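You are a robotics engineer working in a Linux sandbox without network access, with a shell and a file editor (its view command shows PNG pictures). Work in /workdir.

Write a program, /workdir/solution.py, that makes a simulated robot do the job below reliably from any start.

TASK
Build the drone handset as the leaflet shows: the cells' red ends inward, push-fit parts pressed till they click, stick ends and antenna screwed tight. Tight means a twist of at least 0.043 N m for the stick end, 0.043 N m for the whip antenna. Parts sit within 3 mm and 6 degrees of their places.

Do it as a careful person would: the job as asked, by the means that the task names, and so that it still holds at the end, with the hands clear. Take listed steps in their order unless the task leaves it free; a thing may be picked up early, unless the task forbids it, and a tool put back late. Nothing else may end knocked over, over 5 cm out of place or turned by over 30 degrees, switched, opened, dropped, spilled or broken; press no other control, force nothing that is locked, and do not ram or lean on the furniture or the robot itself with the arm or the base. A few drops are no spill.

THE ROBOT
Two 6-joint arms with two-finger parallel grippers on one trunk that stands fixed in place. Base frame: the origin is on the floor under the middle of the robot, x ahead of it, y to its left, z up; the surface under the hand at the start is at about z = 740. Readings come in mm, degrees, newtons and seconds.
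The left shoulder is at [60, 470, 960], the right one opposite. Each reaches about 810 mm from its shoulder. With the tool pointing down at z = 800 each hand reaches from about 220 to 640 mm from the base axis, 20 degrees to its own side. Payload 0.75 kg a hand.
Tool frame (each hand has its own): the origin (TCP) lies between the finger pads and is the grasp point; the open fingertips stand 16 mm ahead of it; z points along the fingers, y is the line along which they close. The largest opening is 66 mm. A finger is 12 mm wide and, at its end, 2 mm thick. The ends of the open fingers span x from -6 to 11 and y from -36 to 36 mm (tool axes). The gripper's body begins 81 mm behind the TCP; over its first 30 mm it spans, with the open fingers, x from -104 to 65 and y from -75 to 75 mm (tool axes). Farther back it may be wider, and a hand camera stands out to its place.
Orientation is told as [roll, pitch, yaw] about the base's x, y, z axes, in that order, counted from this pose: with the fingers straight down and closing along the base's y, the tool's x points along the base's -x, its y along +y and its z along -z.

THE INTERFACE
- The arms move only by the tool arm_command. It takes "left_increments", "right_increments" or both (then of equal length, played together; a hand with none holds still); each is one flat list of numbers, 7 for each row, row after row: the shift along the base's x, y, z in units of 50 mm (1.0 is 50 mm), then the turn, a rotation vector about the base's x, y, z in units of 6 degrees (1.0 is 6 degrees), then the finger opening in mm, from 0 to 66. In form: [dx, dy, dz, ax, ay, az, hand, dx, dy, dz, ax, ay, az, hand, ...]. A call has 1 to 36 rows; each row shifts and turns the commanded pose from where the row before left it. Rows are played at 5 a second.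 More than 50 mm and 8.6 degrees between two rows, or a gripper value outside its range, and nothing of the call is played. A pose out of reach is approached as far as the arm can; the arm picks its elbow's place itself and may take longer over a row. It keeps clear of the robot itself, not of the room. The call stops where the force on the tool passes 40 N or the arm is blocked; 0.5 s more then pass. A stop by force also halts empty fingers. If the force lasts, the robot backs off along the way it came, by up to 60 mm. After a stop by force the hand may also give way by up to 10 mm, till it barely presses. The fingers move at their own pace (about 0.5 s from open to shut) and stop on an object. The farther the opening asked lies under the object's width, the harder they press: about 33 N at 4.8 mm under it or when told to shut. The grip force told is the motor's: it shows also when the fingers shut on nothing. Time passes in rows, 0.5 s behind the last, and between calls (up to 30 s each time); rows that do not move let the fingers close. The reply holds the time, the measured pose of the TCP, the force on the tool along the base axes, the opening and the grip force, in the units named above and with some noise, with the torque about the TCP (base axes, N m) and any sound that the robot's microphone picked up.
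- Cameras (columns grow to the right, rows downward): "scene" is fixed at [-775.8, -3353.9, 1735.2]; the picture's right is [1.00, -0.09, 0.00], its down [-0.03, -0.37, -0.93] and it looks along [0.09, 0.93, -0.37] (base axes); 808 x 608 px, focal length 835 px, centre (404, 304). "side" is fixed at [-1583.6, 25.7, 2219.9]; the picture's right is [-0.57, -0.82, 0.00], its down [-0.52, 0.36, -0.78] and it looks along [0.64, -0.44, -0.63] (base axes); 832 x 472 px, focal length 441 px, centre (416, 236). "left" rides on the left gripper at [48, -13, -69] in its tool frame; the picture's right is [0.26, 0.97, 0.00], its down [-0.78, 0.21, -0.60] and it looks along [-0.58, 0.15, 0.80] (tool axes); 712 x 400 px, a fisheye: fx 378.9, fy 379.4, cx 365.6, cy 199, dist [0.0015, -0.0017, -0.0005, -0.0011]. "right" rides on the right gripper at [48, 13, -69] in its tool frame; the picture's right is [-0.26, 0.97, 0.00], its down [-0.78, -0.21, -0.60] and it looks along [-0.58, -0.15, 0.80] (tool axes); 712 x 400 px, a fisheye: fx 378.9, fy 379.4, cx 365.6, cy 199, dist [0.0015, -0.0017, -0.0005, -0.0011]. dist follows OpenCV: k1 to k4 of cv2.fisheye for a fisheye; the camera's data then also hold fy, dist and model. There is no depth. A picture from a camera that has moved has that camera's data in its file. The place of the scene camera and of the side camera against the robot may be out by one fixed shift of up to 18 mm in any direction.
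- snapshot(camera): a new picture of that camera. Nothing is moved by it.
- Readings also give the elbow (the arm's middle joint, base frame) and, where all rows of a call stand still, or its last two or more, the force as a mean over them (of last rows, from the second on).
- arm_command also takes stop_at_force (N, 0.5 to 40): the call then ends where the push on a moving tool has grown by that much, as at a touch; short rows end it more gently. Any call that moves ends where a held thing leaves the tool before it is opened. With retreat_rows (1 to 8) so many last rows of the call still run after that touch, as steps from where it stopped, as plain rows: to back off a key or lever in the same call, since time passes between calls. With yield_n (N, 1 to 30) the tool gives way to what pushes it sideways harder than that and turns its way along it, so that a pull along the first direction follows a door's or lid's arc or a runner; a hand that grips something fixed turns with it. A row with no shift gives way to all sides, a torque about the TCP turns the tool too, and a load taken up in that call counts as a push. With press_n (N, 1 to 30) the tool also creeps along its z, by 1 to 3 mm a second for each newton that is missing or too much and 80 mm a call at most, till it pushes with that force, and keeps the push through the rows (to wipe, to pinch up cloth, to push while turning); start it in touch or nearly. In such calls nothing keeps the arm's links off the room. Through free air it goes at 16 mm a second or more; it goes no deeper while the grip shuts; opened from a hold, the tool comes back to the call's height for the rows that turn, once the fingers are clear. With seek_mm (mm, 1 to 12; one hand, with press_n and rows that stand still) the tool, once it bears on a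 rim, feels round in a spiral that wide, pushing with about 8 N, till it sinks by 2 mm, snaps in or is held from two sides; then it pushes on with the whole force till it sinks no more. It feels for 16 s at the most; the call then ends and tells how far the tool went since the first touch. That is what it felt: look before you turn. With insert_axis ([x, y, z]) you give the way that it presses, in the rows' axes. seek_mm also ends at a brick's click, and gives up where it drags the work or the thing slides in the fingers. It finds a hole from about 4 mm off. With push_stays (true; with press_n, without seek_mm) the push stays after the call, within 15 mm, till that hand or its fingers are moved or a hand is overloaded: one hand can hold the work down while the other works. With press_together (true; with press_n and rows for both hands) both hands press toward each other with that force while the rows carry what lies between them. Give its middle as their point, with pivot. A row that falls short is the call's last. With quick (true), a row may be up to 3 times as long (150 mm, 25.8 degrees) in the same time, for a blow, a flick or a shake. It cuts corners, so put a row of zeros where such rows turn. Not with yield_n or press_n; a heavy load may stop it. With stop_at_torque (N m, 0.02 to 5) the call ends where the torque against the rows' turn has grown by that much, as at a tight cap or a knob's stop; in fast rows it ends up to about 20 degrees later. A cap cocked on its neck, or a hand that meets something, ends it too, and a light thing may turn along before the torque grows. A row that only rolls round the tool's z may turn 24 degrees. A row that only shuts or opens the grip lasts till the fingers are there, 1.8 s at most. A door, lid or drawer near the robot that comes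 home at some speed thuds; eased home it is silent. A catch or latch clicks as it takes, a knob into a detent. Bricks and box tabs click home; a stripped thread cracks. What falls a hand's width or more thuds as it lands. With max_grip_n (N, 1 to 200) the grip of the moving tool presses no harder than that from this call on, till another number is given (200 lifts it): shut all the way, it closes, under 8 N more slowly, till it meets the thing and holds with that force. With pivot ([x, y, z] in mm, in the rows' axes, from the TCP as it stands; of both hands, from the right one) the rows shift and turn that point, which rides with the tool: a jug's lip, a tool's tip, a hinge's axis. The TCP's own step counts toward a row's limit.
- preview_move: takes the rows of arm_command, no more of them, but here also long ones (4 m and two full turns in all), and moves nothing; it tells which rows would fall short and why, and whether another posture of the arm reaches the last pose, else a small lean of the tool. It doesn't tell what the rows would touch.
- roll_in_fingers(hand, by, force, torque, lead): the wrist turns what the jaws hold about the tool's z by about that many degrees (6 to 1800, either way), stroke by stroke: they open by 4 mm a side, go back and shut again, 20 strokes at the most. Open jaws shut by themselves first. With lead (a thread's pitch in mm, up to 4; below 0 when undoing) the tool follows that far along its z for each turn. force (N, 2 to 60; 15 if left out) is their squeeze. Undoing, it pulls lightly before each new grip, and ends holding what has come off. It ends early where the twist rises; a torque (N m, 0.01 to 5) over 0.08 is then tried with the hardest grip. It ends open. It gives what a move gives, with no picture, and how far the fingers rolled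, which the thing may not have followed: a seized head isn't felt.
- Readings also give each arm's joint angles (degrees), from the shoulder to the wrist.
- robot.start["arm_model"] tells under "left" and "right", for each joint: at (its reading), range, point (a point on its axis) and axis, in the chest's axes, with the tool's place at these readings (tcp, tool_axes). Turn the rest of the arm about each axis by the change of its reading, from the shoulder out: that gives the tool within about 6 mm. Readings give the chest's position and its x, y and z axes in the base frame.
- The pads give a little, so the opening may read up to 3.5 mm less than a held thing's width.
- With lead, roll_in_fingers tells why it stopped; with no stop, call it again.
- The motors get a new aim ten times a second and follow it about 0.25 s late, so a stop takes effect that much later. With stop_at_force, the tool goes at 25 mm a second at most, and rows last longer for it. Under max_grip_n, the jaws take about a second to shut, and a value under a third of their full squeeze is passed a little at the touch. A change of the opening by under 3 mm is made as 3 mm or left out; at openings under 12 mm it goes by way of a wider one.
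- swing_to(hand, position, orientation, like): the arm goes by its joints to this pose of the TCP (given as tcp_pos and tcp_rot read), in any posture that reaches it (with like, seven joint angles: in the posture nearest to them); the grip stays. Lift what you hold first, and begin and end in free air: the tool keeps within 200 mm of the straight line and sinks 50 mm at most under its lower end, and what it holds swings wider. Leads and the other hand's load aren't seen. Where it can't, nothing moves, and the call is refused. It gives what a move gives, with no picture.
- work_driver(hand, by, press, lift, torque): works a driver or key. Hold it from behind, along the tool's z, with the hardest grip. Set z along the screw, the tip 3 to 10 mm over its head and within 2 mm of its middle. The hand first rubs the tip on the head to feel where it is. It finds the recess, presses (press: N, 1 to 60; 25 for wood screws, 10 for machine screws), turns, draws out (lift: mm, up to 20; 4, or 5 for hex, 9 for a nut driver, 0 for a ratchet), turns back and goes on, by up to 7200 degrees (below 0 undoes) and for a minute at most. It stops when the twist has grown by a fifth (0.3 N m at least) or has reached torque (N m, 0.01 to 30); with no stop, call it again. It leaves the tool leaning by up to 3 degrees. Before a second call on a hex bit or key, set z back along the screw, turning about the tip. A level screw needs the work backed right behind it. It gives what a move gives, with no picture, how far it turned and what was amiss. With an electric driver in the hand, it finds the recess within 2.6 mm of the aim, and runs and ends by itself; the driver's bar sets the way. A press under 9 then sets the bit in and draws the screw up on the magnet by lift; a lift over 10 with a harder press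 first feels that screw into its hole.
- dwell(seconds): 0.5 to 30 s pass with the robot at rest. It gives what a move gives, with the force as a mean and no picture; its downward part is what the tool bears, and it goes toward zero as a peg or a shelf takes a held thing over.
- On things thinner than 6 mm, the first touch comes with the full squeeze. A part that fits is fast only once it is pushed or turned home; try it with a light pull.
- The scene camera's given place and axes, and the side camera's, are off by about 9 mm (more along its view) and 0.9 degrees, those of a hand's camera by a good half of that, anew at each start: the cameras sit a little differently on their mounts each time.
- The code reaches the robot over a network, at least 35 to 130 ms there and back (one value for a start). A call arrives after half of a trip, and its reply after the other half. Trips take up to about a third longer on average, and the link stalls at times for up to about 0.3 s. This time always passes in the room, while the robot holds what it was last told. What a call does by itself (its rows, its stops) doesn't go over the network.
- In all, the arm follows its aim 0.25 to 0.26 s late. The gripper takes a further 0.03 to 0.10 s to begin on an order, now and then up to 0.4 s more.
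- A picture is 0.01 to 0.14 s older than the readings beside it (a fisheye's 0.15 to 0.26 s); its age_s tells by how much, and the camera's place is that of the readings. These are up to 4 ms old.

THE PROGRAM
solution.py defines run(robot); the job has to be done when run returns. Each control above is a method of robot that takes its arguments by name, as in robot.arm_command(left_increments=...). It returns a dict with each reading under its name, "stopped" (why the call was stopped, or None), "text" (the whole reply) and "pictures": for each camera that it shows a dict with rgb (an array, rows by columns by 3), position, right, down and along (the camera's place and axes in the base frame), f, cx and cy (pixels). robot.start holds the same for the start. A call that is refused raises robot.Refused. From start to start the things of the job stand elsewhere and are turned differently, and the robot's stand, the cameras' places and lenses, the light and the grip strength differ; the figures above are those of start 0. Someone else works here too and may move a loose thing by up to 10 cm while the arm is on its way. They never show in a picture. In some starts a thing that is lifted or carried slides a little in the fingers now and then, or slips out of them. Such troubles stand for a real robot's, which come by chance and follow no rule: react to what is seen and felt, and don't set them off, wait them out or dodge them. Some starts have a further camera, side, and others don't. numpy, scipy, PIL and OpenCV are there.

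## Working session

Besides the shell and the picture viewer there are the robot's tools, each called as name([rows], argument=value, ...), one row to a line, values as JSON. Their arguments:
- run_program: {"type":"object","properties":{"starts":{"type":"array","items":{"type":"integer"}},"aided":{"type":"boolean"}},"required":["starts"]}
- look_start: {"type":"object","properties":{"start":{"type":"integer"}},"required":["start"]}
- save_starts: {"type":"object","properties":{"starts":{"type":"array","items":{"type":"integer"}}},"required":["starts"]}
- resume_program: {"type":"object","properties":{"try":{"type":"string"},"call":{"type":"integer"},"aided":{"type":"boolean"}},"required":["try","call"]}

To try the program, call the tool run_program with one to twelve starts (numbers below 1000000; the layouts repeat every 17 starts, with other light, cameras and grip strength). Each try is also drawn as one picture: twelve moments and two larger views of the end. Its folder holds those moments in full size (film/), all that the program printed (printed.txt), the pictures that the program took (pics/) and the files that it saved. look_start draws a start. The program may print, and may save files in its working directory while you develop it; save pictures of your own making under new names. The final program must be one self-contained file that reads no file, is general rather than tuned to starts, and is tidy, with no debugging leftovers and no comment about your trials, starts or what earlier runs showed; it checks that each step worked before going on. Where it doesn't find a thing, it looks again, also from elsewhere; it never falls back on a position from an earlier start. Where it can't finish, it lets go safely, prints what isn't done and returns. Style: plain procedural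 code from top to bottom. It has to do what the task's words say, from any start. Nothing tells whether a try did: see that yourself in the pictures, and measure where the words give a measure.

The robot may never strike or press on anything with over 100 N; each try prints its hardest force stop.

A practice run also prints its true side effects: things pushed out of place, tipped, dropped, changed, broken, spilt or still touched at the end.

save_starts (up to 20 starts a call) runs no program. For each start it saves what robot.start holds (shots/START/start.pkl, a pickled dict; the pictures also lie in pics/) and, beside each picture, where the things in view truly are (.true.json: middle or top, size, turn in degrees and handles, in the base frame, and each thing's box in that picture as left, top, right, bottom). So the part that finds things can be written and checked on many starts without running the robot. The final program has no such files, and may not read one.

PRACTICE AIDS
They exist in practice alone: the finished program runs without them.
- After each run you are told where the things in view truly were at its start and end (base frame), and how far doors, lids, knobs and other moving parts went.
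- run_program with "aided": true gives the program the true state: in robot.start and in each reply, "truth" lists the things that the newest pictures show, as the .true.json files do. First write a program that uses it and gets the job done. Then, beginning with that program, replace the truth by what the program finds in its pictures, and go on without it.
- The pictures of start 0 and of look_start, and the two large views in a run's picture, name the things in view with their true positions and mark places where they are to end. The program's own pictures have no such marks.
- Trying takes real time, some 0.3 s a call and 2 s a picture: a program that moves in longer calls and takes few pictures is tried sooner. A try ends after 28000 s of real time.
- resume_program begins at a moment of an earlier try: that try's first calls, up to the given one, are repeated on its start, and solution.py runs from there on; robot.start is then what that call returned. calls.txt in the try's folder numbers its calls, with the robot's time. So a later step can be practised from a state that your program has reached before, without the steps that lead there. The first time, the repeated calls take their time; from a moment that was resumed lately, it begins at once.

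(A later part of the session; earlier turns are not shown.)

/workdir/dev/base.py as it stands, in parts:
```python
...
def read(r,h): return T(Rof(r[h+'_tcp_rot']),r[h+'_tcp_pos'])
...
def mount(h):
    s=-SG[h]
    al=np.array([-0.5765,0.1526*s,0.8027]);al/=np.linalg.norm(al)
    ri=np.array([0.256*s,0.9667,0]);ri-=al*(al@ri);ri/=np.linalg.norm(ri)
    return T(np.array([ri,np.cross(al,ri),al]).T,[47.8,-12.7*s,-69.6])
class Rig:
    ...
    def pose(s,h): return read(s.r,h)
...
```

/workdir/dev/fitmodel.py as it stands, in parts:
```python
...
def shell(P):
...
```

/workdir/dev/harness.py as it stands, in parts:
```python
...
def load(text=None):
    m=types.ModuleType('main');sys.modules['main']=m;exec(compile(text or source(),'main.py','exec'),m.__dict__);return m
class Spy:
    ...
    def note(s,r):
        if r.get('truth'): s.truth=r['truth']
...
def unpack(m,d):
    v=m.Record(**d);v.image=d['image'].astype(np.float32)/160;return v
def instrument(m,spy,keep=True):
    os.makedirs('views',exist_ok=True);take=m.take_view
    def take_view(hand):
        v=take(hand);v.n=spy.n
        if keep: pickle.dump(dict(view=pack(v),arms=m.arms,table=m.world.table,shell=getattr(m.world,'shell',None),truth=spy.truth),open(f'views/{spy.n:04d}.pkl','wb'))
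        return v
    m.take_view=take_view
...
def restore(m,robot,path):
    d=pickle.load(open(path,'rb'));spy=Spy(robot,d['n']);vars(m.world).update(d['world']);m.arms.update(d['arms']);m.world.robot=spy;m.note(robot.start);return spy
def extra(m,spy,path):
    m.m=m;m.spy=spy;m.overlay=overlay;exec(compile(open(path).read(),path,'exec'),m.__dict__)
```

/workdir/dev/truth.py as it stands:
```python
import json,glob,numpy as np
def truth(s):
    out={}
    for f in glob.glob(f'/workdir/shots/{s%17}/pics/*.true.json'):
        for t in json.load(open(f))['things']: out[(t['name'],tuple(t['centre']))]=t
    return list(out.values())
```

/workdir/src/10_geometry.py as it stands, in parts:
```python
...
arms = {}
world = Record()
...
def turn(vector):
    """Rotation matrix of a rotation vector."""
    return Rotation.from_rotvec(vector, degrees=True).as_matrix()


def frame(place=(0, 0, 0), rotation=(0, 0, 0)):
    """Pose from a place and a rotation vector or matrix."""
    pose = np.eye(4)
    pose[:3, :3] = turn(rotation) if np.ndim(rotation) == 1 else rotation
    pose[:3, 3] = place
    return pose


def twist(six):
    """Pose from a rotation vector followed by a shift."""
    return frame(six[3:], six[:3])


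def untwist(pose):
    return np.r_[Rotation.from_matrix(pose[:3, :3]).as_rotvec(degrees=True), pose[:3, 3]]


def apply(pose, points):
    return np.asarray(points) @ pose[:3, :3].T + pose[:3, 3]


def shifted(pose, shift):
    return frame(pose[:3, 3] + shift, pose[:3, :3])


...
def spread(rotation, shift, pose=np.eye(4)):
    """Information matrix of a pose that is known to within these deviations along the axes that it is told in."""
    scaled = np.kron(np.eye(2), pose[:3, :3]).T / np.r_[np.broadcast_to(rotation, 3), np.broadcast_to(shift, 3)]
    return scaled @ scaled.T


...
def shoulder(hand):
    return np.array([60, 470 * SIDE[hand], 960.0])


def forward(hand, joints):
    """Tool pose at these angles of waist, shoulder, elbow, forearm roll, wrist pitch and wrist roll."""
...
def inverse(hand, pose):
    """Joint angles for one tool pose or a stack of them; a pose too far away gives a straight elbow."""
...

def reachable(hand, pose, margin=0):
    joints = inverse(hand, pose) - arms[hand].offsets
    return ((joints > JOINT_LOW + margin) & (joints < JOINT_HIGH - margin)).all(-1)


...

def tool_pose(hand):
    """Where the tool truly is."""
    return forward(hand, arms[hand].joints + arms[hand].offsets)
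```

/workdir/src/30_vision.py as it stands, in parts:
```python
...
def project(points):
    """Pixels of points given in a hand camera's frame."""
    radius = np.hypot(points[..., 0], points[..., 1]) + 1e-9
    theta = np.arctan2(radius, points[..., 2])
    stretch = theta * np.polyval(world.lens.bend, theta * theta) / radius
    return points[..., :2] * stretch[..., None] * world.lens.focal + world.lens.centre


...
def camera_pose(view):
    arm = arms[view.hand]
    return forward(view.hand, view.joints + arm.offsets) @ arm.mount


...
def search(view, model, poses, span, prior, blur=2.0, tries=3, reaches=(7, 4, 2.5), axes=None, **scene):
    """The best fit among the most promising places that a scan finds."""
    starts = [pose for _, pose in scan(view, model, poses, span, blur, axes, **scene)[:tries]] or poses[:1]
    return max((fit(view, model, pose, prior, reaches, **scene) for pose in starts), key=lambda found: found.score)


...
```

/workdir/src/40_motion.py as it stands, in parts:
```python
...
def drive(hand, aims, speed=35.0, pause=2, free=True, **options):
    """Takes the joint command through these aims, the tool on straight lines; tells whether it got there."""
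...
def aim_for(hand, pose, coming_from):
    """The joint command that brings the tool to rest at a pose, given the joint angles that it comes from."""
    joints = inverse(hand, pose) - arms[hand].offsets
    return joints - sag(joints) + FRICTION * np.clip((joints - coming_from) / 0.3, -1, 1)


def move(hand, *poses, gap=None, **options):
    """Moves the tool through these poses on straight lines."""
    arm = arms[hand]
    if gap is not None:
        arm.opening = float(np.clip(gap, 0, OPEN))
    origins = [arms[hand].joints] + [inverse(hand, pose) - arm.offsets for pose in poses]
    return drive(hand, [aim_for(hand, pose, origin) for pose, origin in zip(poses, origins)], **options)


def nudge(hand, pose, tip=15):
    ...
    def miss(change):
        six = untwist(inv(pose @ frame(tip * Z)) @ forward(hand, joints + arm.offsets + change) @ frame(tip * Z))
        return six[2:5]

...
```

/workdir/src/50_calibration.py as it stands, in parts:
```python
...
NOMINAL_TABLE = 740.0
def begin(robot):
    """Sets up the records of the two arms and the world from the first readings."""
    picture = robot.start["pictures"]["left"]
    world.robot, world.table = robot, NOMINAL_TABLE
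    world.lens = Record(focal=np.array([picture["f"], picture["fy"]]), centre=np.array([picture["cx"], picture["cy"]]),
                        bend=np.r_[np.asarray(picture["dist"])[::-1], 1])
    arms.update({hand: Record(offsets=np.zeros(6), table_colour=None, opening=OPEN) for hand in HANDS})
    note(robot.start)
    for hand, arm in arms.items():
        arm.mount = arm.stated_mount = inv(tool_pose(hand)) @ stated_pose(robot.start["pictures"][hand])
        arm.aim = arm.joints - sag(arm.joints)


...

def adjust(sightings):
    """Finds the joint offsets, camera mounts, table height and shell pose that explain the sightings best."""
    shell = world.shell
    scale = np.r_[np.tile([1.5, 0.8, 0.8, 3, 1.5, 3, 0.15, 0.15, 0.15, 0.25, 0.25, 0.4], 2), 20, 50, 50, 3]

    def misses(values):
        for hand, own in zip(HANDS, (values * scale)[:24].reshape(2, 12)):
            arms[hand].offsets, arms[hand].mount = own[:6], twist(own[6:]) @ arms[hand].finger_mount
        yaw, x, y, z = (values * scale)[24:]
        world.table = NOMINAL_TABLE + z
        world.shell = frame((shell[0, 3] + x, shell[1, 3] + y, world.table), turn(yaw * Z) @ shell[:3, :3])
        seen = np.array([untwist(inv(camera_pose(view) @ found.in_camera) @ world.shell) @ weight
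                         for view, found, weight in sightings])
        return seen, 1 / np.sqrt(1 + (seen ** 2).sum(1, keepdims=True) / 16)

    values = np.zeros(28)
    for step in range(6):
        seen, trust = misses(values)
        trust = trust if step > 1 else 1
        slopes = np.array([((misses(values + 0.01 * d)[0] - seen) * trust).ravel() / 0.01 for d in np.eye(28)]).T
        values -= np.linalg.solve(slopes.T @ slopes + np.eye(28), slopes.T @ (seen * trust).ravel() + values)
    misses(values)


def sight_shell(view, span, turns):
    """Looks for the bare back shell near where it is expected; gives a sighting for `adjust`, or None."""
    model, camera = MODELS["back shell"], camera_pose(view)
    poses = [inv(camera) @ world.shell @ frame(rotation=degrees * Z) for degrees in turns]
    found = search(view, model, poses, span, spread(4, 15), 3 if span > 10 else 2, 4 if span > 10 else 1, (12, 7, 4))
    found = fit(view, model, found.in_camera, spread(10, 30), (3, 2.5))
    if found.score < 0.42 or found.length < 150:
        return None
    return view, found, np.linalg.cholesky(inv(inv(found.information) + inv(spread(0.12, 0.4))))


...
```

resume_program(try="013_start7", call=124)

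```text
start 7: the program ran to its end; ended at 298 s after 63 calls; force stops 2, the hardest at 49 N; side effects: tx board is still touched; picture: runs/014_start7/film.png
truly, at the start (base frame, mm): main board middle [394.0, 436.0, 746.0], turned -144.0 degrees; round speaker middle [273.0, -37.0, 745.0], turned 30.0 degrees; round cell middle [320.0, 149.0, 749.0], turned -119.0 degrees; stick gimbal middle [317.0, 53.0, 763.0], turned -159.0 degrees; round cell middle [403.0, -203.0, 749.0], turned -37.0 degrees; stick gimbal middle [346.0, 259.0, 763.0], turned 135.0 degrees; radio module middle [325.0, -197.0, 747.0], turned 167.0 degrees; cooling fan middle [363.0, -24.0, 744.0], turned -95.0 degrees; display middle [435.0, -285.0, 750.0], turned 35.0 degrees; stick end middle [655.0, 151.0, 746.0], turned -162.0 degrees; trim knob middle [745.0, -260.0, 747.0], turned 111.0 degrees; stick end middle [622.0, -61.0, 746.0], turned 104.0 degrees; trim knob middle [324.0, -46.0, 747.0], turned 142.0 degrees; toggle switch middle [316.0, -290.0, 747.0], turned -22.0 degrees; toggle switch middle [551.0, -131.0, 749.0], turned 137.0 degrees; toggle switch middle [543.0, -161.0, 749.0], turned -180.0 degrees
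truly, at the end (base frame, mm): main board middle [472.0, 223.0, 752.0], turned -91.0 degrees; round speaker middle [273.0, -37.0, 745.0], turned 30.0 degrees; round cell middle [320.0, 149.0, 749.0], turned -119.0 degrees; stick gimbal middle [317.0, 53.0, 763.0], turned -159.0 degrees; round cell middle [403.0, -203.0, 749.0], turned -37.0 degrees; stick gimbal middle [346.0, 259.0, 763.0], turned 135.0 degrees; radio module middle [325.0, -197.0, 747.0], turned 167.0 degrees; cooling fan middle [363.0, -24.0, 744.0], turned -95.0 degrees; display middle [435.0, -285.0, 750.0], turned 35.0 degrees; stick end middle [655.0, 151.0, 746.0], turned -162.0 degrees; trim knob middle [745.0, -260.0, 747.0], turned 111.0 degrees; stick end middle [622.0, -61.0, 746.0], turned 104.0 degrees; trim knob middle [324.0, -46.0, 747.0], turned 142.0 degrees; toggle switch middle [316.0, -290.0, 747.0], turned -22.0 degrees; toggle switch middle [551.0, -131.0, 749.0], turned 137.0 degrees; toggle switch middle [543.0, -161.0, 749.0], turned -180.0 degrees
[-30.63  33.26  89.27   0.02  57.77 -31.83]
```

```bash
cd /workdir; cat > tr <<'E'
#!/bin/bash
# usage: tr RUN [from] [to]
f=$(ls -d /workdir/runs/$1* | head -1)/trace.txt
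awk -v a=${2:-0} -v b=${3:-99999} '{n=$1; gsub(/[\[\]]/,"",n); if (n+0>=a && n+0<=b) print}' $f | sed -e 's/ arm_//' -e 's/stops so far: [0-9]*, the hardest at [0-9]* N//' -e 's/, /,/g' -e 's/  */ /g' | cut -c1-${W:-230}
E
chmod +x tr; ./tr 014; ls runs/014*/
```

```text
[125] r 13 [282.5,-453.9,986.5] [1.2,1.1,-0.8] F [-0.3,0.2,-3.6] g 0.0 23.5 t 223.7 
[126] l 15 [405.7,428.6,805.4] [1.1,-3.2,-54.6] F [1.51,-0.37,2.9] g 65.7 0.0 t 227.2 
[127] locate main board 0.62 [ -0.01 -0.11 0.84 7.18 -11.34 1.24]
[128] l 4 [393.8,432.3,775.3] [1.0,-3.0,-53.8] F [1.34,-0.56,3.04] g 57.9 0.0 t 229.4 
[129] l 3 [394.8,434.2,774.4] [1.0,-3.6,-53.0] F [1.54,-1.2,2.84] g 57.9 0.0 t 230.5 
[130] l 3 [395.7,434.2,776.5] [1.4,-3.9,-53.0] F [5.32,-1.69,-4.77] g 57.9 0.0 t 231.7 
[130] settle 0.34400819496084195
[131] l 5 [394.5,435.7,757.4] [1.3,-3.2,-52.9] F [-4.06,0.58,2.86] g 57.9 0.0 t 233.2 
[131] at [ 0. 0.13 -0.35 2.07 -0.46 0.86]
[132] l 4 {'max_grip_n': 200} [394.7,435.6,757.4] [1.3,-3.2,-53.0] F [-4.38,0.99,2.72] g 42.6 30.0 t 234.8 
[132] held [ 0.13 0. -0.25 -0.35 1.91 0.86] 42.6
[133] l 5 [396.0,433.0,829.9] [1.1,-4.0,-53.3] F [-1.23,0.05,-5.19] g 42.6 30.3 t 236.3 
[134] inhand 0.66 [ 0.17 -0.24 0.34 1.22 -0.35 0.13]
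[135] l 16 [470.4,219.0,818.3] [-3.7,-1.4,0.1] F [-8.46,5.77,1.19] g 42.6 29.3 t 240.3 
[136] l 6 [469.2,220.1,775.4] [-3.5,-1.3,0.5] F [0.1,-0.5,2.72] g 42.6 29.8 t 242.1 
[137] l 3 [468.9,220.5,774.7] [-3.5,-1.2,0.5] F [-1.4,-0.14,2.58] g 42.6 29.8 t 243.2 
[138] l 3 [470.1,220.0,774.2] [-3.7,-1.5,0.5] F [-0.58,-0.22,2.68] g 42.6 29.7 t 244.4 
[139] l 3 [470.0,220.0,774.0] [-3.7,-1.5,0.5] F [1.22,-0.86,1.88] g 42.6 30.6 t 245.5 
[140] l 3 [469.8,220.1,773.8] [-3.6,-1.5,0.5] F [1.57,-1.09,1.24] g 42.6 30.1 t 246.7 
[141] hover 0.54 0.61 err [ 0.31 0.19 0.14 0.65 1.39 10.52] dshell [-0. -0.14 -0.13 -0.16 -1.05 -0.09] dpart [ 0.16 0.05 0.01 0.03 -0.04 0.1 ]
[142] l 4 [467.9,220.4,776.1] [-3.6,-1.0,0.6] F [9.11,-5.63,-5.4] g 42.6 29.8 t 248.5 
[143] l 3 [467.8,220.4,776.3] [-3.6,-1.0,0.3] F [5.84,-3.57,-4.94] g 42.6 29.9 t 249.6 
[144] l 3 [469.2,219.7,776.9] [-3.8,-1.4,0.1] F [8.51,-5.77,-4.73] g 42.6 30.2 t 250.8 
[145] l 3 [468.6,220.8,776.8] [-3.5,-1.3,0.2] F [6.4,-3.36,-4.2] g 42.6 30.0 t 251.9 
[146] l 4 [470.2,220.2,776.4] [-3.7,-1.7,0.3] F [0.76,0.01,2.38] g 42.6 30.2 t 253.3 
[147] hover 0.54 0.64 err [ 0.54 0.08 0.01 0.61 1.71 13.09] dshell [-0.01 0.01 0.01 0.06 0.01 -0.03] dpart [ 0.01 -0.03 0. 0. -0.02 0.01]
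[148] l 3 [467.8,220.2,774.8] [-3.8,-1.1,0.6] F [-0.8,0.45,2.46] g 42.6 30.0 t 254.8 
[149] l 3 [468.5,220.7,773.3] [-3.6,-1.3,0.2] F [-1.04,0.48,2.24] g 42.6 29.7 t 256.0 
[150] l 3 [468.2,220.9,773.0] [-3.5,-1.2,0.2] F [-5.55,3.29,2.4] g 42.6 30.0 t 257.1 
[151] l 3 [468.0,219.7,773.0] [-3.9,-1.1,0.5] F [-3.03,1.37,2.01] g 42.6 29.9 t 258.3 
[152] l 3 [469.2,219.1,773.0] [-4.1,-1.5,0.2] F [2.15,-1.58,0.95] g 42.6 30.0 t 259.4 
[153] hover 0.55 0.58 err [ 0.37 -0.34 -0.17 2. 0.82 9.55] dshell [-0.02 0.04 0. -0.08 -0.15 0.23] dpart [ 0.03 0.01 -0. -0.02 0.04 -0.06]
[154] l 4 [469.1,222.2,775.7] [-3.2,-1.5,0.2] F [7.78,-3.95,-4.57] g 42.6 29.5 t 261.2 
[155] l 3 [468.4,220.8,775.8] [-3.7,-1.3,0.5] F [4.44,-3.0,-4.68] g 42.6 29.9 t 262.3 
[156] l 3 [468.5,220.7,776.0] [-3.7,-1.3,0.5] F [2.33,-1.66,-4.49] g 42.6 29.7 t 263.6 
[157] l 3 [469.9,218.4,776.6] [-4.3,-1.7,-0.2] F [6.98,-4.2,-4.49] g 42.6 29.5 t 264.8 
[158] l 4 [468.7,220.2,775.9] [-3.8,-1.4,-0.2] F [0.15,-0.17,1.36] g 42.6 30.3 t 266.1 
[159] hover 0.54 0.6 err [ 0.3 0.03 -0.47 0.68 0.35 12.57] dshell [ 0.05 -0.06 -0.03 -0.02 0.2 -0.01] dpart [ 0.07 0.03 0.04 -0.01 -0. -0.01]
[160] l 3 [468.1,221.1,769.3] [-3.7,-1.0,0.2] F [-5.09,3.16,3.03] g 42.6 30.3 t 267.7 
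[161] l 3 [468.1,221.0,765.2] [-4.0,-0.9,0.6] F [-7.15,3.91,3.08] g 42.6 29.9 t 268.8 
[162] l 3 [469.5,220.5,765.0] [-4.0,-1.2,0.5] F [-4.13,2.5,2.87] g 42.6 30.8 t 270.0 
[163] l 4 [468.3,221.1,765.8] [-3.9,-1.0,0.2] F [0.91,-0.85,-5.47] g 42.6 30.0 t 271.4 
[164] l 3 [468.6,220.6,766.3] [-4.1,-1.0,0.0] F [-1.27,0.81,-5.3] g 42.6 30.1 t 272.5 
[165] l 3 [470.1,220.5,766.7] [-4.1,-1.3,0.2] F [1.61,-0.66,-5.54] g 42.6 30.0 t 273.6 
[166] hover 0.53 0.58 err [ 0.12 -0.18 0.19 0.18 0.54 2.82] dshell [-0.03 0.06 -0.34 0.37 0.72 0.27] dpart [-0.07 0.14 -0.01 -0.02 0.03 -0.05]
[167] l 3 [470.6,220.2,767.9] [-4.1,-1.4,0.1] F [5.89,-3.35,-5.8] g 42.6 30.0 t 275.1 
[168] l 3 [469.8,220.5,768.1] [-4.0,-1.3,0.0] F [3.51,-2.04,-5.49] g 42.6 29.9 t 276.3 
[169] l 3 [469.5,220.2,768.5] [-4.3,-1.0,-0.2] F [1.58,-1.16,-5.12] g 42.6 29.8 t 277.4 
[170] l 3 [469.9,220.0,769.3] [-4.4,-1.2,-0.2] F [6.54,-3.46,-5.08] g 42.6 30.3 t 278.6 
[171] l 4 [470.4,219.7,768.7] [-4.5,-1.4,-0.2] F [-1.34,0.64,2.3] g 42.6 30.0 t 279.9 
[172] hover 0.53 0.59 err [ 0.25 -0.51 -0.01 0.37 0.49 5.16] dshell [ 0.02 -0.04 -0.18 0.66 0.68 -0.14] dpart [ 0.08 0.09 -0. -0.01 -0. -0.03]
[173] l 3 [469.7,220.2,766.9] [-4.3,-1.0,-0.2] F [-7.6,4.33,1.91] g 42.6 30.1 t 281.5 
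[174] l 3 [470.7,219.2,765.7] [-4.5,-1.1,-0.1] F [-5.42,3.5,2.92] g 42.6 30.5 t 282.6 
[175] l 4 [471.3,219.3,767.5] [-4.4,-1.3,-0.1] F [6.46,-3.14,-5.46] g 42.6 30.0 t 284.0 
[176] l 3 [470.8,219.3,767.8] [-4.4,-1.1,-0.1] F [3.82,-2.37,-5.41] g 42.6 29.9 t 285.1 
[177] l 3 [471.2,218.9,769.3] [-4.5,-1.2,-0.2] F [6.85,-4.41,-5.18] g 42.6 29.6 t 286.3 
[178] hover 0.54 0.59 err [ 0.09 -0.59 -0.17 0.38 0.3 5.52] dshell [-0.04 0.02 0.15 0.53 0.69 0.17] dpart [-0.02 -0.13 0.01 0.03 -0.03 0.05]
[179] l 4 [471.4,219.3,767.6] [-4.5,-1.3,-0.2] F [-1.04,0.66,2.9] g 42.6 29.9 t 288.0 
[180] l 3 [470.3,219.4,766.1] [-4.3,-0.8,-0.2] F [-7.34,3.95,2.37] g 42.6 30.2 t 289.2 
[181] l 3 [470.8,219.3,766.0] [-4.3,-0.9,-0.2] F [-7.46,5.07,2.77] g 42.6 29.9 t 290.4 
[182] l 3 [471.1,219.2,766.2] [-4.3,-0.9,-0.2] F [-9.32,5.71,2.2] g 42.6 29.8 t 291.5 
[183] l 3 [471.1,219.2,766.2] [-4.3,-0.9,-0.2] F [-8.84,5.54,2.38] g 42.6 30.0 t 292.6 
[184] hover 0.53 0.58 err [-0.31 -0.4 -0.14 0.27 0.48 2.87] dshell [ 0.03 0.01 -0.05 0.04 -0.3 -0.19] dpart [-0.04 0.04 -0.04 0. -0.03 0.06]
[184] CHECKPOINT hover
[185] l 10 {'press_n': 15} [471.6,218.9,763.3] [-4.2,-0.8,-0.2] F [-14.49,8.89,15.28] g 42.6 29.7 t 295.6 
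[185] pressed [-0.42 -0.29 -0.09 0.12 0.62 -0.11]
[186] l 10 {'press_n': 25} [471.9,218.8,762.9] [-4.2,-0.8,-0.3] F [-17.85,11.46,25.32] g 42.6 30.0 t 298.1 
[186] pressed [-0.43 -0.3 -0.19 0.22 0.91 -0.51]
calls.txt
cp_hover.pkl
end.jpg
film
film.png
held134.jpg
hov141.jpg
hov147.jpg
hov153.jpg
hov159.jpg
hov166.jpg
hov172.jpg
hov178.jpg
hov184.jpg
loc126.jpg
pics
printed.txt
solution.py
trace.txt
views
```

```bash
cd /workdir; cat > dev/kin2.py <<'E'
import sys;sys.path.insert(0,'/workdir/dev')
from harness import *
from truth import truth
m=load();globals().update({k:v for k,v in vars(m).items() if not k.startswith('__')})
NAME={'main board':'main board','stick gimbal':'gimbal','trim knob':'knob','round speaker':'speaker','cooling fan':'fan','display':'display','round cell':'cell'}
for run in sys.argv[1:]:
    s=int(run.split('start')[1])%17
    class R: start=pickle.load(open(f'shots/{s}/start.pkl','rb'))
    begin(R);d=pickle.load(open(f'runs/{run}/cp_cal.pkl','rb'));arms.update(d['arms']);vars(world).update(d['world'])
    V=[unpack(m,v) for v in pickle.load(open(f'runs/{run}/survey.pkl','rb'))]
    S=[];L=[]
    for v in V:
        c=camera_pose(v);px=project(apply(inv(c),world.shell[:3,3]))
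        if 200<px[0]<520 and 90<px[1]<310:
            x=sight_shell(v,10,(0,))
            if x: S.append(x)
        for t in truth(s):
            if t['name'] not in NAME or t.get('tilt',0)>3 and t['name']!='round cell' or t['foot_top_z'][0]>741: continue
            k=NAME[t['name']];p=frame((*t['centre'][:2],world.table),t['yaw']*Z);px=project(apply(inv(c),p[:3,3]))
            if not(60<px[0]<650 and 40<px[1]<360 and v.free[int(px[1]),int(px[0])]): continue
            f=search(v,MODELS[k],[inv(c)@p@frame(rotation=a*Z) for a in ((0,180) if k=='cell' else (0,))],22,spread((.5,.5,3),(10,10,1.5)))
            if f.score>.55 and f.length>20: L.append((v,k,np.r_[t['centre'][:2],740],f.in_camera[:3,3],(c@f.in_camera)[:2,3]-t['centre'][:2]))
    print(run,len(S),len(L))
    for h in HANDS:
        e=np.array([l[4] for l in L if l[0].hand==h]);print(h,len(e),np.median(e,0),e.std(0))
    pickle.dump(([(v.hand,v.joints,f.in_camera,w) for v,f,w in S],[(v.hand,v.joints,k,p,q) for v,k,p,q,e in L],dict(arms),world.shell),open(f'/tmp/K_{s}.pkl','wb'))
E
python dev/kin2.py 012_start7 012_start3 012_start4 012_start1 012_start2
```

```text
012_start7 18 42
left 22 [-7.9   4.18] [2.61 2.02]
right 20 [-5.49  5.65] [3.99 2.02]
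012_start3 17 64
left 33 [ 2.09 -4.52] [1.4  1.19]
right 31 [ 2.17 -2.41] [1.77 1.57]
012_start4 18 32
left 11 [1.43 1.16] [2.3  0.97]
right 21 [4.83 2.77] [2.11 1.39]
012_start1 10 31
left 14 [-0.54 -0.27] [1.59 1.61]
right 17 [-1.44 -0.42] [2.09 3.7 ]
012_start2 12 34
left 20 [-0.14 -0.07] [1.09 1.37]
right 14 [0.44 1.19] [1.57 1.3 ]
```

```bash
cd /workdir; cat > dev/kin3.py <<'E'
import sys;sys.path.insert(0,'/workdir/dev')
from harness import *
m=load();globals().update({k:v for k,v in vars(m).items() if not k.startswith('__')})
def fk(h,q,p):
    q=q+p['off'];up,fo,wr=np.sin(np.radians([q[1]+11.3,q[1]+q[2],q[1]+q[2]+q[4]]))
    q=q+np.array([0,p['flex'][0]*(up+.4*fo),p['flex'][1]*fo,0,p['flex'][2]*wr,0])
    r=turn(np.array([Z,Y,Y,Z,Y,Z])*q[:,None]);u=turn(p['tilt'][0]*X+p['tilt'][1]*Y)@r[0]@r[1];f=u@r[2];t=f@r[3]@r[4]@r[5]
    return frame(shoulder(h)+p['base']+u@(UPPER_ARM+p['len'][0]*Z)+(FOREARM+p['len'][1])*f[:,2]+(WRIST+p['len'][2])*t[:,2],t)
def solve(s,sig,marks=True):
    S,L,A,shell=pickle.load(open(f'/tmp/K_{s}.pkl','rb'))
    names=[('off',6),('mount',6),('flex',3),('base',3),('len',3),('tilt',2)]
    sc=np.r_[np.tile(np.concatenate([np.broadcast_to(sig.get(k,0),n) for k,n in names]),2),20,50,50,sig.get('table',.01)];on=sc>0
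    def res(x,out=False):
        v=np.zeros(len(sc));v[on]=x*sc[on];P={};i=0
        for h in HANDS:
            P[h]={}
            for k,n in names: P[h][k]=v[i:i+n];i+=n
        sh=frame((*shell[:2,3]+v[-3:-1],740+v[-1]),turn(v[-4]*Z)@shell[:3,:3]);M={h:twist(P[h]['mount'])@A[h].finger_mount for h in HANDS}
        e=np.array([untwist(inv(fk(h,q,P[h])@M[h]@ic)@sh) for h,q,ic,w in S]);a=np.concatenate([ei@x_[3] for ei,x_ in zip(e,S)])
        b=[]
        for h,q,k,p,pc in L:
            c=fk(h,q,P[h])@M[h];d=c[:3,:3]@pc;b.append((c[:3,3]+d*(740+v[-1]-c[2,3])/d[2]-p)[:2])
        b=np.array(b)
        if out: return P,e,b,sh
        return np.r_[x,a,b.ravel()/.8*marks]
    x=np.zeros(on.sum())
    for it in range(6):
        r=res(x);w=np.ones(len(r));n=len(x)
        if it>1: w[n:]=1/np.sqrt(1+r[n:]**2/4)
        J=np.array([(res(x+.01*d)-r)/.01 for d in np.eye(n)]).T;x-=np.linalg.lstsq(J*w[:,None],r*w,rcond=None)[0]
    r=res(x);P,e,b,sh=res(x,True)
    print(s,'cost',round((r[:n]**2).sum(),1),round((4*np.log1p(r[n:]**2/4)).sum(),1),'shell',np.sqrt((e**2).mean(0)),'marks',np.median(np.abs(b),0),sh[:3,3])
    for h in HANDS: print('   ',*[f'{k} {P[h][k]}' for k,n in names if k in sig and k!='mount'])
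base={'off':3,'mount':[.15,.15,.15,.25,.25,.4]}
for extra in ({},{'flex':1},{'base':4,'tilt':.5},{'len':4}):
    print(extra)
    for s in (7,3,4): solve(s,{**base,**extra})
E
python dev/kin3.py
```

```text
{}
7 cost 13.0 474.4 shell [0.61 0.14 0.08 1.49 1.15 1.54] marks [0.79 0.81] [458.49  70.86 740.  ]
    off [-0.34  0.67 -1.04  3.53  3.   -2.66]
    off [ 0.84 -0.09  0.47 -1.38 -1.53  1.53]
3 cost 12.9 222.6 shell [0.25 0.21 0.08 0.65 0.73 0.58] marks [0.42 0.46] [460.29  69.16 740.  ]
    off [ 0.5  -0.2   0.11 -1.84 -0.14  3.32]
    off [-0.12  0.25 -0.5  -0.11  1.3   3.05]
4 cost 12.2 153.0 shell [0.13 0.13 0.08 0.59 0.47 0.75] marks [0.69 0.62] [460.31  69.59 740.  ]
    off [ 1.1   0.15 -0.25 -2.77  0.25 -1.13]
    off [-1.25 -0.92  1.36  4.36 -1.99 -0.01]
{'flex': 1}
7 cost 23.1 298.7 shell [0.5  0.26 0.16 0.96 0.83 0.74] marks [0.75 0.55] [459.39  70.37 740.  ]
    off [-0.24  1.94  0.2   3.42  3.69 -2.57] flex [-0.6  -2.61 -0.39]
    off [ 0.79  0.36 -0.37 -1.39 -1.57  1.5 ] flex [-0.36  0.89 -0.08]
3 cost 11.7 184.1 shell [0.25 0.24 0.08 0.61 0.6  0.4 ] marks [0.43 0.42] [460.22  69.55 740.  ]
    off [ 0.52 -0.4   0.1  -1.85 -0.18  3.39] flex [ 0.18  0.1  -0.08]
    off [-0.1   0.7  -0.7  -0.13  1.41  3.09] flex [-0.26 -0.01 -0.15]
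4 cost 16.1 110.8 shell [0.14 0.14 0.09 0.34 0.31 0.5 ] marks [0.61 0.5 ] [459.95  69.43 740.  ]
    off [ 1.06 -0.13  0.12 -2.77  0.22 -1.14] flex [ 0.21 -0.31 -0.05]
    off [-1.23 -1.15 -0.24  4.36 -2.3   0.05] flex [-0.02  2.07  0.27]
{'base': 4, 'tilt': 0.5}
7 cost 21.6 101.4 shell [0.17 0.1  0.09 0.33 0.4  0.57] marks [0.26 0.41] [459.9   69.65 740.  ]
    off [-0.94 -0.68  0.52  3.43  2.95 -2.84] base [12.09 -1.9   0.01] tilt [0.1  0.42]
    off [ 0.31  0.03  0.32 -1.39 -1.59  1.35] base [-4.53  2.43  2.34] tilt [-0.21  0.06]
3 cost 17.8 98.3 shell [0.2  0.12 0.07 0.31 0.29 0.39] marks [0.38 0.31] [459.94  69.72 740.  ]
    off [ 0.67 -0.15 -0.45 -1.84  0.01  3.54] base [-3.29  1.73 -1.13] tilt [0.07 0.2 ]
    off [-0.02 -0.6  -0.18 -0.12  1.39  3.13] base [ 2.19  0.83 -0.72] tilt [-0.38  0.41]
4 cost 14.1 82.5 shell [0.12 0.11 0.06 0.29 0.24 0.52] marks [0.46 0.41] [459.25  69.74 740.  ]
    off [ 0.77  0.48 -0.29 -2.78  0.17 -1.26] base [ 0.82  2.89 -0.05] tilt [-0.22 -0.21]
    off [-1.46  0.03  0.31  4.31 -2.05 -0.07] base [-5.57 -2.11  3.3 ] tilt [0.13 0.12]
{'len': 4}
7 cost 19.4 225.6 shell [0.4  0.16 0.11 0.7  0.56 0.55] marks [0.75 0.48] [459.79  69.77 740.  ]
    off [-0.28 -0.02 -0.27  3.46  3.35 -2.43] len [2.83 5.63 2.39]
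    off [ 0.72 -0.01  0.57 -1.32 -1.69  1.55] len [ 1.25 -0.91 -0.05]
3 cost 13.1 141.1 shell [0.24 0.14 0.08 0.32 0.33 0.51] marks [0.42 0.39] [460.02  69.83 740.  ]
    off [ 0.54 -0.15 -0.06 -1.87 -0.24  3.45] len [-1.99 -1.6   0.09]
    off [-0.08  0.17 -0.36 -0.12  1.32  3.12] len [0.66 0.87 0.27]
4 cost 13.2 118.6 shell [0.12 0.12 0.08 0.45 0.32 0.63] marks [0.64 0.6 ] [459.54  69.34 740.  ]
    off [ 1.02  0.15 -0.23 -2.77  0.19 -1.16] len [-0.21 -0.6   0.24]
    off [-1.2  -0.56  1.    4.36 -2.26  0.1 ] len [-0.11 -3.49 -0.74]
```

```bash
cd /workdir; python - <<'E'
s=open('dev/kin3.py').read()
s=s[:s.index("base={'off'")].replace("    for h in HANDS: print('   ',*[f'{k} {P[h][k]}' for k,n in names if k in sig and k!='mount'])","""    class R: start=pickle.load(open(f'shots/{s}/start.pkl','rb'))
    begin(R)
    for h in HANDS:
        q=arms[h].joints;print('   ',*[f'{k} {P[h][k]}' for k,n in names if k in sig and k!='mount'],'start err',fk(h,q,P[h])[:3,3]-forward(h,q)[:3,3],'at',forward(h,q)[:3,3].round())""")
s+='''
for s in (7,3,4,1,2): solve(s,{'off':[1.5,.5,.5,3,3,3],'mount':[.15,.15,.15,.25,.25,.4],'base':15})
'''
open('dev/kin3.py','w').write(s)
E
python dev/kin3.py
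```

```text
7 cost 12.8 114.2 shell [0.25 0.13 0.09 0.3  0.38 0.57] marks [0.24 0.42] [459.89  69.61 740.  ]
    off [-1.04 -0.32  0.52  3.34  2.89 -2.92] base [12.17 -1.35 -0.06] start err [ 7.72 10.7   0.5 ] at [ 329.  129. 1004.]
    off [ 0.31  0.36  0.24 -1.42 -1.64  1.34] base [-4.73  2.03  3.08] start err [ 0.65  4.43 -0.76] at [ 320. -150. 1026.]
3 cost 18.4 105.1 shell [0.24 0.13 0.07 0.34 0.29 0.4 ] marks [0.33 0.34] [459.87  69.7  740.  ]
    off [ 0.64  0.   -0.44 -1.85 -0.04  3.5 ] base [-3.55  1.87 -1.5 ] start err [-3.6  -0.47  0.83] at [ 333.  117. 1011.]
    off [ 0.11 -0.09 -0.1  -0.1   1.23  3.25] base [ 2.84 -0.12 -0.97] start err [-0.09 -3.06  0.31] at [ 321. -149. 1063.]
4 cost 13.4 89.0 shell [0.13 0.1  0.07 0.31 0.26 0.51] marks [0.48 0.44] [459.09  69.64 740.  ]
    off [ 0.77  0.18 -0.26 -2.79  0.2  -1.24] base [0.94 2.56 0.29] start err [-1.02  1.54  0.18] at [ 289.    7. 1048.]
    off [-1.47 -0.    0.29  4.36 -2.02 -0.05] base [-6.22 -1.95  3.15] start err [-4.55  7.33  2.2 ] at [ 319. -317. 1025.]
1 cost 15.0 69.6 shell [0.17 0.06 0.05 0.41 0.42 0.42] marks [0.45 0.55] [509.44  70.42 740.  ]
    off [-0.98  0.09  0.22  3.06 -0.25 -0.16] base [-0.06 -1.96  0.61] start err [ 2.36 -1.24 -0.96] at [ 283.   64. 1071.]
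    off [ 1.05  0.12 -0.12 -3.21  1.02 -3.5 ] base [2.28 2.89 0.05] start err [ 3.55 -1.9   0.24] at [ 310. -170. 1062.]
2 cost 9.3 75.4 shell [0.17 0.2  0.11 0.41 0.32 0.36] marks [0.32 0.26] [509.4  70.1 740. ]
    off [-0.31  0.06  0.12  1.01 -0.21  1.38] base [ 0.42 -1.55  0.  ] start err [ 1.31 -0.92 -1.04] at [385. 161. 969.]
    off [ 0.32  0.08 -0.26 -0.75 -0.5  -0.92] base [-2.2   1.22 -0.73] start err [-0.36  3.38 -0.03] at [ 332. -118.  999.]
```

```bash
cd /workdir; cat > /tmp/t.py <<'E'
import sys;sys.path.insert(0,'/workdir/dev')
from harness import *
m=load();globals().update({k:v for k,v in vars(m).items() if not k.startswith('__')})
D=np.array([[-1.04,-0.32,0.52,3.34,2.89,-2.92,12.17,-1.35,-0.06],[0.31,0.36,0.24,-1.42,-1.64,1.34,-4.73,2.03,3.08],[0.64,0,-0.44,-1.85,-0.04,3.5,-3.55,1.87,-1.5],[0.11,-0.09,-0.1,-0.1,1.23,3.25,2.84,-0.12,-0.97],[0.77,0.18,-0.26,-2.79,0.2,-1.24,0.94,2.56,0.29],[-1.47,0,0.29,4.36,-2.02,-0.05,-6.22,-1.95,3.15],[-0.98,0.09,0.22,3.06,-0.25,-0.16,-0.06,-1.96,0.61],[1.05,0.12,-0.12,-3.21,1.02,-3.5,2.28,2.89,0.05],[-0.31,0.06,0.12,1.01,-0.21,1.38,0.42,-1.55,0],[0.32,0.08,-0.26,-0.75,-0.5,-0.92,-2.2,1.22,-0.73]])
def res(x):
    o=[]
    for i,d in enumerate(D):
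        h=HANDS[i%2];q=np.array([x[0]*SIDE[h],x[1],x[2],0,x[3],0]);o.append(forward(h,q+d[:6])[:3,3]+d[6:]-forward(h,q)[:3,3])
    return np.array(o)
r=least_squares(lambda x:res(x).ravel(),[0,30,80,70]);print(r.x,forward('left',np.array([r.x[0],r.x[1],r.x[2],0,r.x[3],0])),res(r.x),res(r.x).std(0),sep='\n')
print(D[:,0]/D[:,3])
E
python /tmp/t.py
```

```text
[  4.03  17.61 102.54  60.75]
[[ -1.    -0.07  -0.02 463.19]
 [ -0.07   1.    -0.   498.39]
 [  0.02   0.    -1.   877.3 ]
 [  0.     0.     0.     1.  ]]
[[-0.54  1.09  0.58]
 [-1.12 -0.27 -0.54]
 [-0.58  1.    0.56]
 [-0.67  0.59  0.21]
 [ 1.97 -0.44  0.37]
 [-0.35  0.11  2.26]
 [-0.61  0.38 -0.81]
 [-0.63  0.59  0.07]
 [ 0.29 -0.68 -0.95]
 [ 1.02  1.   -0.13]]
[0.9  0.6  0.87]
[-0.31 -0.22 -0.35 -1.1  -0.28 -0.34 -0.32 -0.33 -0.31 -0.43]
```

```bash
cd /workdir; python - <<'E'
def sub(p,a,b):
    s=open(p).read();assert a in s,(p,a);open(p,'w').write(s.replace(a,b))
p='src/10_geometry.py'
sub(p,'''def reachable(hand, pose, margin=0):
    joints = inverse(hand, pose) - arms[hand].offsets
''','''def true_pose(hand, joints):
    """Where the tool truly is when the motors read these angles."""
    return shifted(forward(hand, joints + arms[hand].offsets), arms[hand].shift)


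def joints_for(hand, pose):
    """What the motors read when the tool truly is at this pose."""
    return inverse(hand, frame(-arms[hand].shift) @ pose) - arms[hand].offsets


def tool_pose(hand):
    return true_pose(hand, arms[hand].joints)


def reachable(hand, pose, margin=0):
    joints = joints_for(hand, pose)
''')
sub(p,'''def tool_pose(hand):
    """Where the tool truly is."""
    return forward(hand, arms[hand].joints + arms[hand].offsets)


''','')
sub('src/30_vision.py','''    arm = arms[view.hand]
    return forward(view.hand, view.joints + arm.offsets) @ arm.mount''','''    return true_pose(view.hand, view.joints) @ arms[view.hand].mount''')
p='src/40_motion.py'
sub(p,"inverse(hand, pose) - arms[hand].offsets","joints_for(hand, pose)")
sub(p,"inverse(hand, pose) - arm.offsets","joints_for(hand, pose)")
sub(p,"forward(hand, joints + arm.offsets + change)","true_pose(hand, joints + change)")
p='src/50_calibration.py'
sub(p,"offsets=np.zeros(6), table","offsets=np.zeros(6), shift=np.zeros(3), table")
s=open(p).read();old=s[s.index("def adjust"):s.index("def sight_shell")]
sub(p,old,'''def adjust(sightings):
    """Finds the joint offsets, camera mounts, table height and shell pose that explain the sightings best.

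    The tool's position is taken to read nearly true in a middle posture; each arm is shifted as a whole to that end.
    """
    shell, middle = world.shell, np.array([0, 18, 102, 0, 60, 0.0])
    of_arm = [1.2, 0.4, 0.4, 3, 2, 3, 0.15, 0.15, 0.15, 0.25, 0.25, 0.4, 1.2, 1.2, 1.2]
    scale = np.r_[of_arm, of_arm, 20, 50, 50, 1.5]

    def misses(values):
        for (hand, arm), own in zip(arms.items(), (values * scale)[:30].reshape(2, 15)):
            arm.offsets, arm.mount = own[:6], twist(own[6:12]) @ arm.finger_mount
            arm.shift = own[12:] + (forward(hand, middle) - forward(hand, middle + arm.offsets))[:3, 3]
        yaw, x, y, z = (values * scale)[30:]
        world.table = NOMINAL_TABLE + z
        world.shell = frame((shell[0, 3] + x, shell[1, 3] + y, world.table), turn(yaw * Z) @ shell[:3, :3])
        seen = np.array([untwist(inv(camera_pose(view) @ found.in_camera) @ world.shell) @ weight
                         for view, found, weight in sightings])
        return seen, 1 / np.sqrt(1 + (seen ** 2).sum(1, keepdims=True) / 16)

    values, each = np.zeros(len(scale)), np.eye(len(scale))
    for step in range(6):
        seen, trust = misses(values)
        trust = trust if step > 1 else 1
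        slopes = np.array([((misses(values + 0.01 * one)[0] - seen) * trust).ravel() / 0.01 for one in each]).T
        values -= np.linalg.solve(slopes.T @ slopes + each, slopes.T @ (seen * trust).ravel() + values)
    misses(values)


''')
sub('dev/harness.py',"m.note(robot.start);return spy","m.note(robot.start)\n    for a in m.arms.values(): a.shift=getattr(a,'shift',np.zeros(3))\n    return spy")
E
cat > /tmp/t.py <<'E'
import sys;sys.path.insert(0,'/workdir/dev')
from harness import *
m=load();globals().update({k:v for k,v in vars(m).items() if not k.startswith('__')})
for s in (7,3,4,1,2):
    S,L,A,world.shell=pickle.load(open(f'/tmp/K_{s}.pkl','rb'));arms.update(A)
    adjust([(Record(hand=h,joints=q),Record(in_camera=ic),w) for h,q,ic,w in S])
    e=np.array([untwist(inv(true_pose(h,q)@arms[h].mount@ic)@world.shell) for h,q,ic,w in S]);b=[]
    for h,q,k,p,pc in L:
        c=true_pose(h,q)@arms[h].mount;d=c[:3,:3]@pc;b.append((c[:3,3]+d*(world.table-c[2,3])/d[2]-p)[:2])
    print(s,np.sqrt((e**2).mean(0)),world.shell[:3,3],np.median(b,0),np.median(np.abs(b),0))
E
python /tmp/t.py
cat > solution.py <<'E'
import sys;sys.path.insert(0,'/workdir/dev')
from harness import *
def run(robot):
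    m=load();spy=restore(m,robot,'/workdir/runs/014_start7/cp_hover.pkl');instrument(m,spy);extra(m,spy,'/workdir/dev/mech.py')
    globals().update({k:v for k,v in vars(m).items() if not k.startswith('__')})
    h='left';arm=arms[h]
    p=tool_pose(h);move(h,shifted(p,60*Z));move(h,shifted(p,30*Z),speed=12)
    for j,steps in ((4,[.1]*5+[-.1]*7+[.1]*5),(3,[.1]*5+[-.1]*7+[.1]*5),(5,[.3]*4+[-.3]*5+[.3]*3),(1,[.15]*6)):
        o=[];q0=arm.joints
        for s in steps:
            q=arm.joints;drive(h,[arm.aim+s*np.eye(6)[j]],free=False,pause=1);o.append((arm.joints-q)[j])
        print(j,np.array(o),arm.joints-q0)
E
```

```text
7 [0.18 0.16 0.09 0.3  0.32 0.52] [460.37  68.61 739.67] [ 0.29 -1.27] [0.55 1.33]
3 [0.19 0.13 0.07 0.29 0.25 0.23] [460.57  68.93 739.33] [ 0.69 -0.72] [0.81 1.02]
4 [0.12 0.11 0.06 0.27 0.25 0.31] [457.36  69.64 738.71] [-0.79  0.21] [1.21 0.68]
1 [0.12 0.08 0.05 0.31 0.23 0.19] [510.55  70.09 739.96] [ 0.89 -0.38] [0.89 0.79]
2 [0.13 0.15 0.07 0.35 0.21 0.33] [506.57  69.42 740.  ] [-2.43 -0.6 ] [2.43 0.96]
```

resume_program(try="014_start7", call=184)

```text
start 7: the program ran to its end; ended at 346 s after 54 calls; force stops 0; side effects: tx board is still touched; picture: runs/015_start7/film.png
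truly, at the start (base frame, mm): main board middle [394.0, 436.0, 746.0], turned -144.0 degrees; round speaker middle [273.0, -37.0, 745.0], turned 30.0 degrees; round cell middle [320.0, 149.0, 749.0], turned -119.0 degrees; stick gimbal middle [317.0, 53.0, 763.0], turned -159.0 degrees; round cell middle [403.0, -203.0, 749.0], turned -37.0 degrees; stick gimbal middle [346.0, 259.0, 763.0], turned 135.0 degrees; radio module middle [325.0, -197.0, 747.0], turned 167.0 degrees; cooling fan middle [363.0, -24.0, 744.0], turned -95.0 degrees; display middle [435.0, -285.0, 750.0], turned 35.0 degrees; stick end middle [655.0, 151.0, 746.0], turned -162.0 degrees; trim knob middle [745.0, -260.0, 747.0], turned 111.0 degrees; stick end middle [622.0, -61.0, 746.0], turned 104.0 degrees; trim knob middle [324.0, -46.0, 747.0], turned 142.0 degrees; toggle switch middle [316.0, -290.0, 747.0], turned -22.0 degrees; toggle switch middle [551.0, -131.0, 749.0], turned 137.0 degrees; toggle switch middle [543.0, -161.0, 749.0], turned -180.0 degrees
truly, at the end (base frame, mm): main board middle [470.0, 223.0, 780.0], turned -92.0 degrees; round speaker middle [273.0, -37.0, 745.0], turned 30.0 degrees; round cell middle [320.0, 149.0, 749.0], turned -119.0 degrees; stick gimbal middle [317.0, 53.0, 763.0], turned -159.0 degrees; round cell middle [403.0, -203.0, 749.0], turned -37.0 degrees; stick gimbal middle [346.0, 259.0, 763.0], turned 135.0 degrees; radio module middle [325.0, -197.0, 747.0], turned 167.0 degrees; cooling fan middle [363.0, -24.0, 744.0], turned -95.0 degrees; display middle [435.0, -285.0, 750.0], turned 35.0 degrees; stick end middle [655.0, 151.0, 746.0], turned -162.0 degrees; trim knob middle [745.0, -260.0, 747.0], turned 111.0 degrees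; stick end middle [622.0, -61.0, 746.0], turned 104.0 degrees; trim knob middle [324.0, -46.0, 747.0], turned 142.0 degrees; toggle switch middle [316.0, -290.0, 747.0], turned -22.0 degrees; toggle switch middle [551.0, -131.0, 749.0], turned 137.0 degrees; toggle switch middle [543.0, -161.0, 749.0], turned -180.0 degrees
4 [-0.03 -0.09 -0.04  0.08  0.48  0.07 -0.01 -0.41 -0.01  0.    0.21 -0.93  0.09 -0.03  0.71  0.    0.01] [-0.02  0.37  0.22 -0.04  0.08 -0.01]
3 [-0.   -0.   -0.01  0.11 -0.06  0.   -0.   -0.    0.   -0.    0.   -0.55 -0.01  0.66 -0.    0.    0.06] [0.01 0.07 0.02 0.21 0.01 0.1 ]
5 [ 0.13  0.05  0.1   0.79 -0.02  0.07 -0.14 -1.04  0.06 -0.01  0.06  0.42] [-0.04  0.08 -0.1  -0.02  0.05  0.47]
1 [-0.   -0.01  0.07  0.05  0.23  0.09] [ 0.04  0.43  0.09 -0.14 -0.12  0.13]
```

```bash
cd /workdir; cat > solution.py <<'E'
import sys;sys.path.insert(0,'/workdir/dev')
from harness import *
def run(robot):
    m=load();spy=restore(m,robot,'/workdir/runs/014_start7/cp_hover.pkl');instrument(m,spy);extra(m,spy,'/workdir/dev/mech.py')
    globals().update({k:v for k,v in vars(m).items() if not k.startswith('__')})
    h='left';arm=arms[h]
    p=tool_pose(h);move(h,shifted(p,70*Z));move(h,shifted(p,40*Z),speed=12)
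    for name,D,sp in (('wrist',np.array([0,0,0,2,2,2.]),35),('wrist slow',np.array([0,0,0,2,2,2.]),2),('all',np.array([1,-2.5,-1.5,2,2,2.]),35),('all slow',np.array([1,-2.5,-1.5,2,2,2.]),6)):
        a0=arm.aim.copy();o=[]
        for k in range(9):
            a=a0+np.array([0,0,0,.05,.05,.1])*k
            drive(h,[a+D,a+D,a],free=False,pause=2,speed=sp)
            if k==0: q0=arm.joints
            e=untwist(inv(forward(h,q0+a-a0))@forward(h,arm.joints));o.append(e[2:])
        print(name);print(np.array(o).T)
E
```

```text
(no output)
```

resume_program(try="014_start7", call=184)

```text
start 7: the program ran to its end; ended at 385 s after 38 calls; force stops 0; side effects: tx board is still touched; tx board does not stay where it was left; picture: runs/016_start7/film.png
truly, at the start (base frame, mm): main board middle [394.0, 436.0, 746.0], turned -144.0 degrees; round speaker middle [273.0, -37.0, 745.0], turned 30.0 degrees; round cell middle [320.0, 149.0, 749.0], turned -119.0 degrees; stick gimbal middle [317.0, 53.0, 763.0], turned -159.0 degrees; round cell middle [403.0, -203.0, 749.0], turned -37.0 degrees; stick gimbal middle [346.0, 259.0, 763.0], turned 135.0 degrees; radio module middle [325.0, -197.0, 747.0], turned 167.0 degrees; cooling fan middle [363.0, -24.0, 744.0], turned -95.0 degrees; display middle [435.0, -285.0, 750.0], turned 35.0 degrees; stick end middle [655.0, 151.0, 746.0], turned -162.0 degrees; trim knob middle [745.0, -260.0, 747.0], turned 111.0 degrees; stick end middle [622.0, -61.0, 746.0], turned 104.0 degrees; trim knob middle [324.0, -46.0, 747.0], turned 142.0 degrees; toggle switch middle [316.0, -290.0, 747.0], turned -22.0 degrees; toggle switch middle [551.0, -131.0, 749.0], turned 137.0 degrees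; toggle switch middle [543.0, -161.0, 749.0], turned -180.0 degrees
truly, at the end (base frame, mm): main board middle [476.0, 227.0, 800.0], turned -95.0 degrees; round speaker middle [273.0, -37.0, 745.0], turned 30.0 degrees; round cell middle [320.0, 149.0, 749.0], turned -119.0 degrees; stick gimbal middle [317.0, 53.0, 763.0], turned -159.0 degrees; round cell middle [403.0, -203.0, 749.0], turned -37.0 degrees; stick gimbal middle [346.0, 259.0, 763.0], turned 135.0 degrees; radio module middle [325.0, -197.0, 747.0], turned 167.0 degrees; cooling fan middle [363.0, -24.0, 744.0], turned -95.0 degrees; display middle [435.0, -285.0, 750.0], turned 35.0 degrees; stick end middle [655.0, 151.0, 746.0], turned -162.0 degrees; trim knob middle [745.0, -260.0, 747.0], turned 111.0 degrees; stick end middle [622.0, -61.0, 746.0], turned 104.0 degrees; trim knob middle [324.0, -46.0, 747.0], turned 142.0 degrees; toggle switch middle [316.0, -290.0, 747.0], turned -22.0 degrees; toggle switch middle [551.0, -131.0, 749.0], turned 137.0 degrees; toggle switch middle [543.0, -161.0, 749.0], turned -180.0 degrees
wrist
[[-0.   -0.17 -0.1  -0.13 -0.15 -0.28 -0.6  -0.07 -0.18]
 [ 0.    1.53  1.55  1.85  0.85  1.51  1.04  2.27  0.75]
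 [ 0.    0.18  0.28 -0.14 -0.4   0.67  0.89  1.24  0.39]
 [ 0.    0.43  0.61  0.62  0.74  0.83  0.91  1.15  1.12]]
wrist slow
[[ 0.    0.38  0.14  0.22  0.08 -0.26  0.   -0.1  -0.05]
 [ 0.   -0.06  0.25 -0.62 -0.48  0.59  0.7  -0.98 -0.07]
 [-0.    0.52  0.31  0.65  1.04  0.27  0.15  0.33  0.17]
 [ 0.    0.35  0.55  0.62  0.69  0.61  0.6   0.59  0.48]]
all
[[-0.   -0.23 -0.18 -0.   -0.34 -0.16 -0.29 -0.02 -0.24]
 [-0.   -2.64 -0.52 -3.27 -1.99 -1.18 -0.68 -0.86 -0.56]
 [-0.    1.45 -0.88  1.71  2.46  2.05  3.2   4.44  4.33]
 [ 0.   -1.64  0.14 -1.17 -0.66  0.14 -0.15  0.37 -0.94]]
all slow
[[-0.    0.05 -0.17 -0.1  -0.43 -0.15 -0.29 -0.32 -0.05]
 [-0.    0.52 -0.61  0.43 -0.01 -0.33  0.35 -0.31 -0.7 ]
 [-0.   -0.29 -0.41 -1.23 -0.86 -1.31 -0.74 -2.55 -1.26]
 [ 0.    1.09 -0.69 -1.09 -0.41  0.31  1.15  0.14 -0.83]]
```

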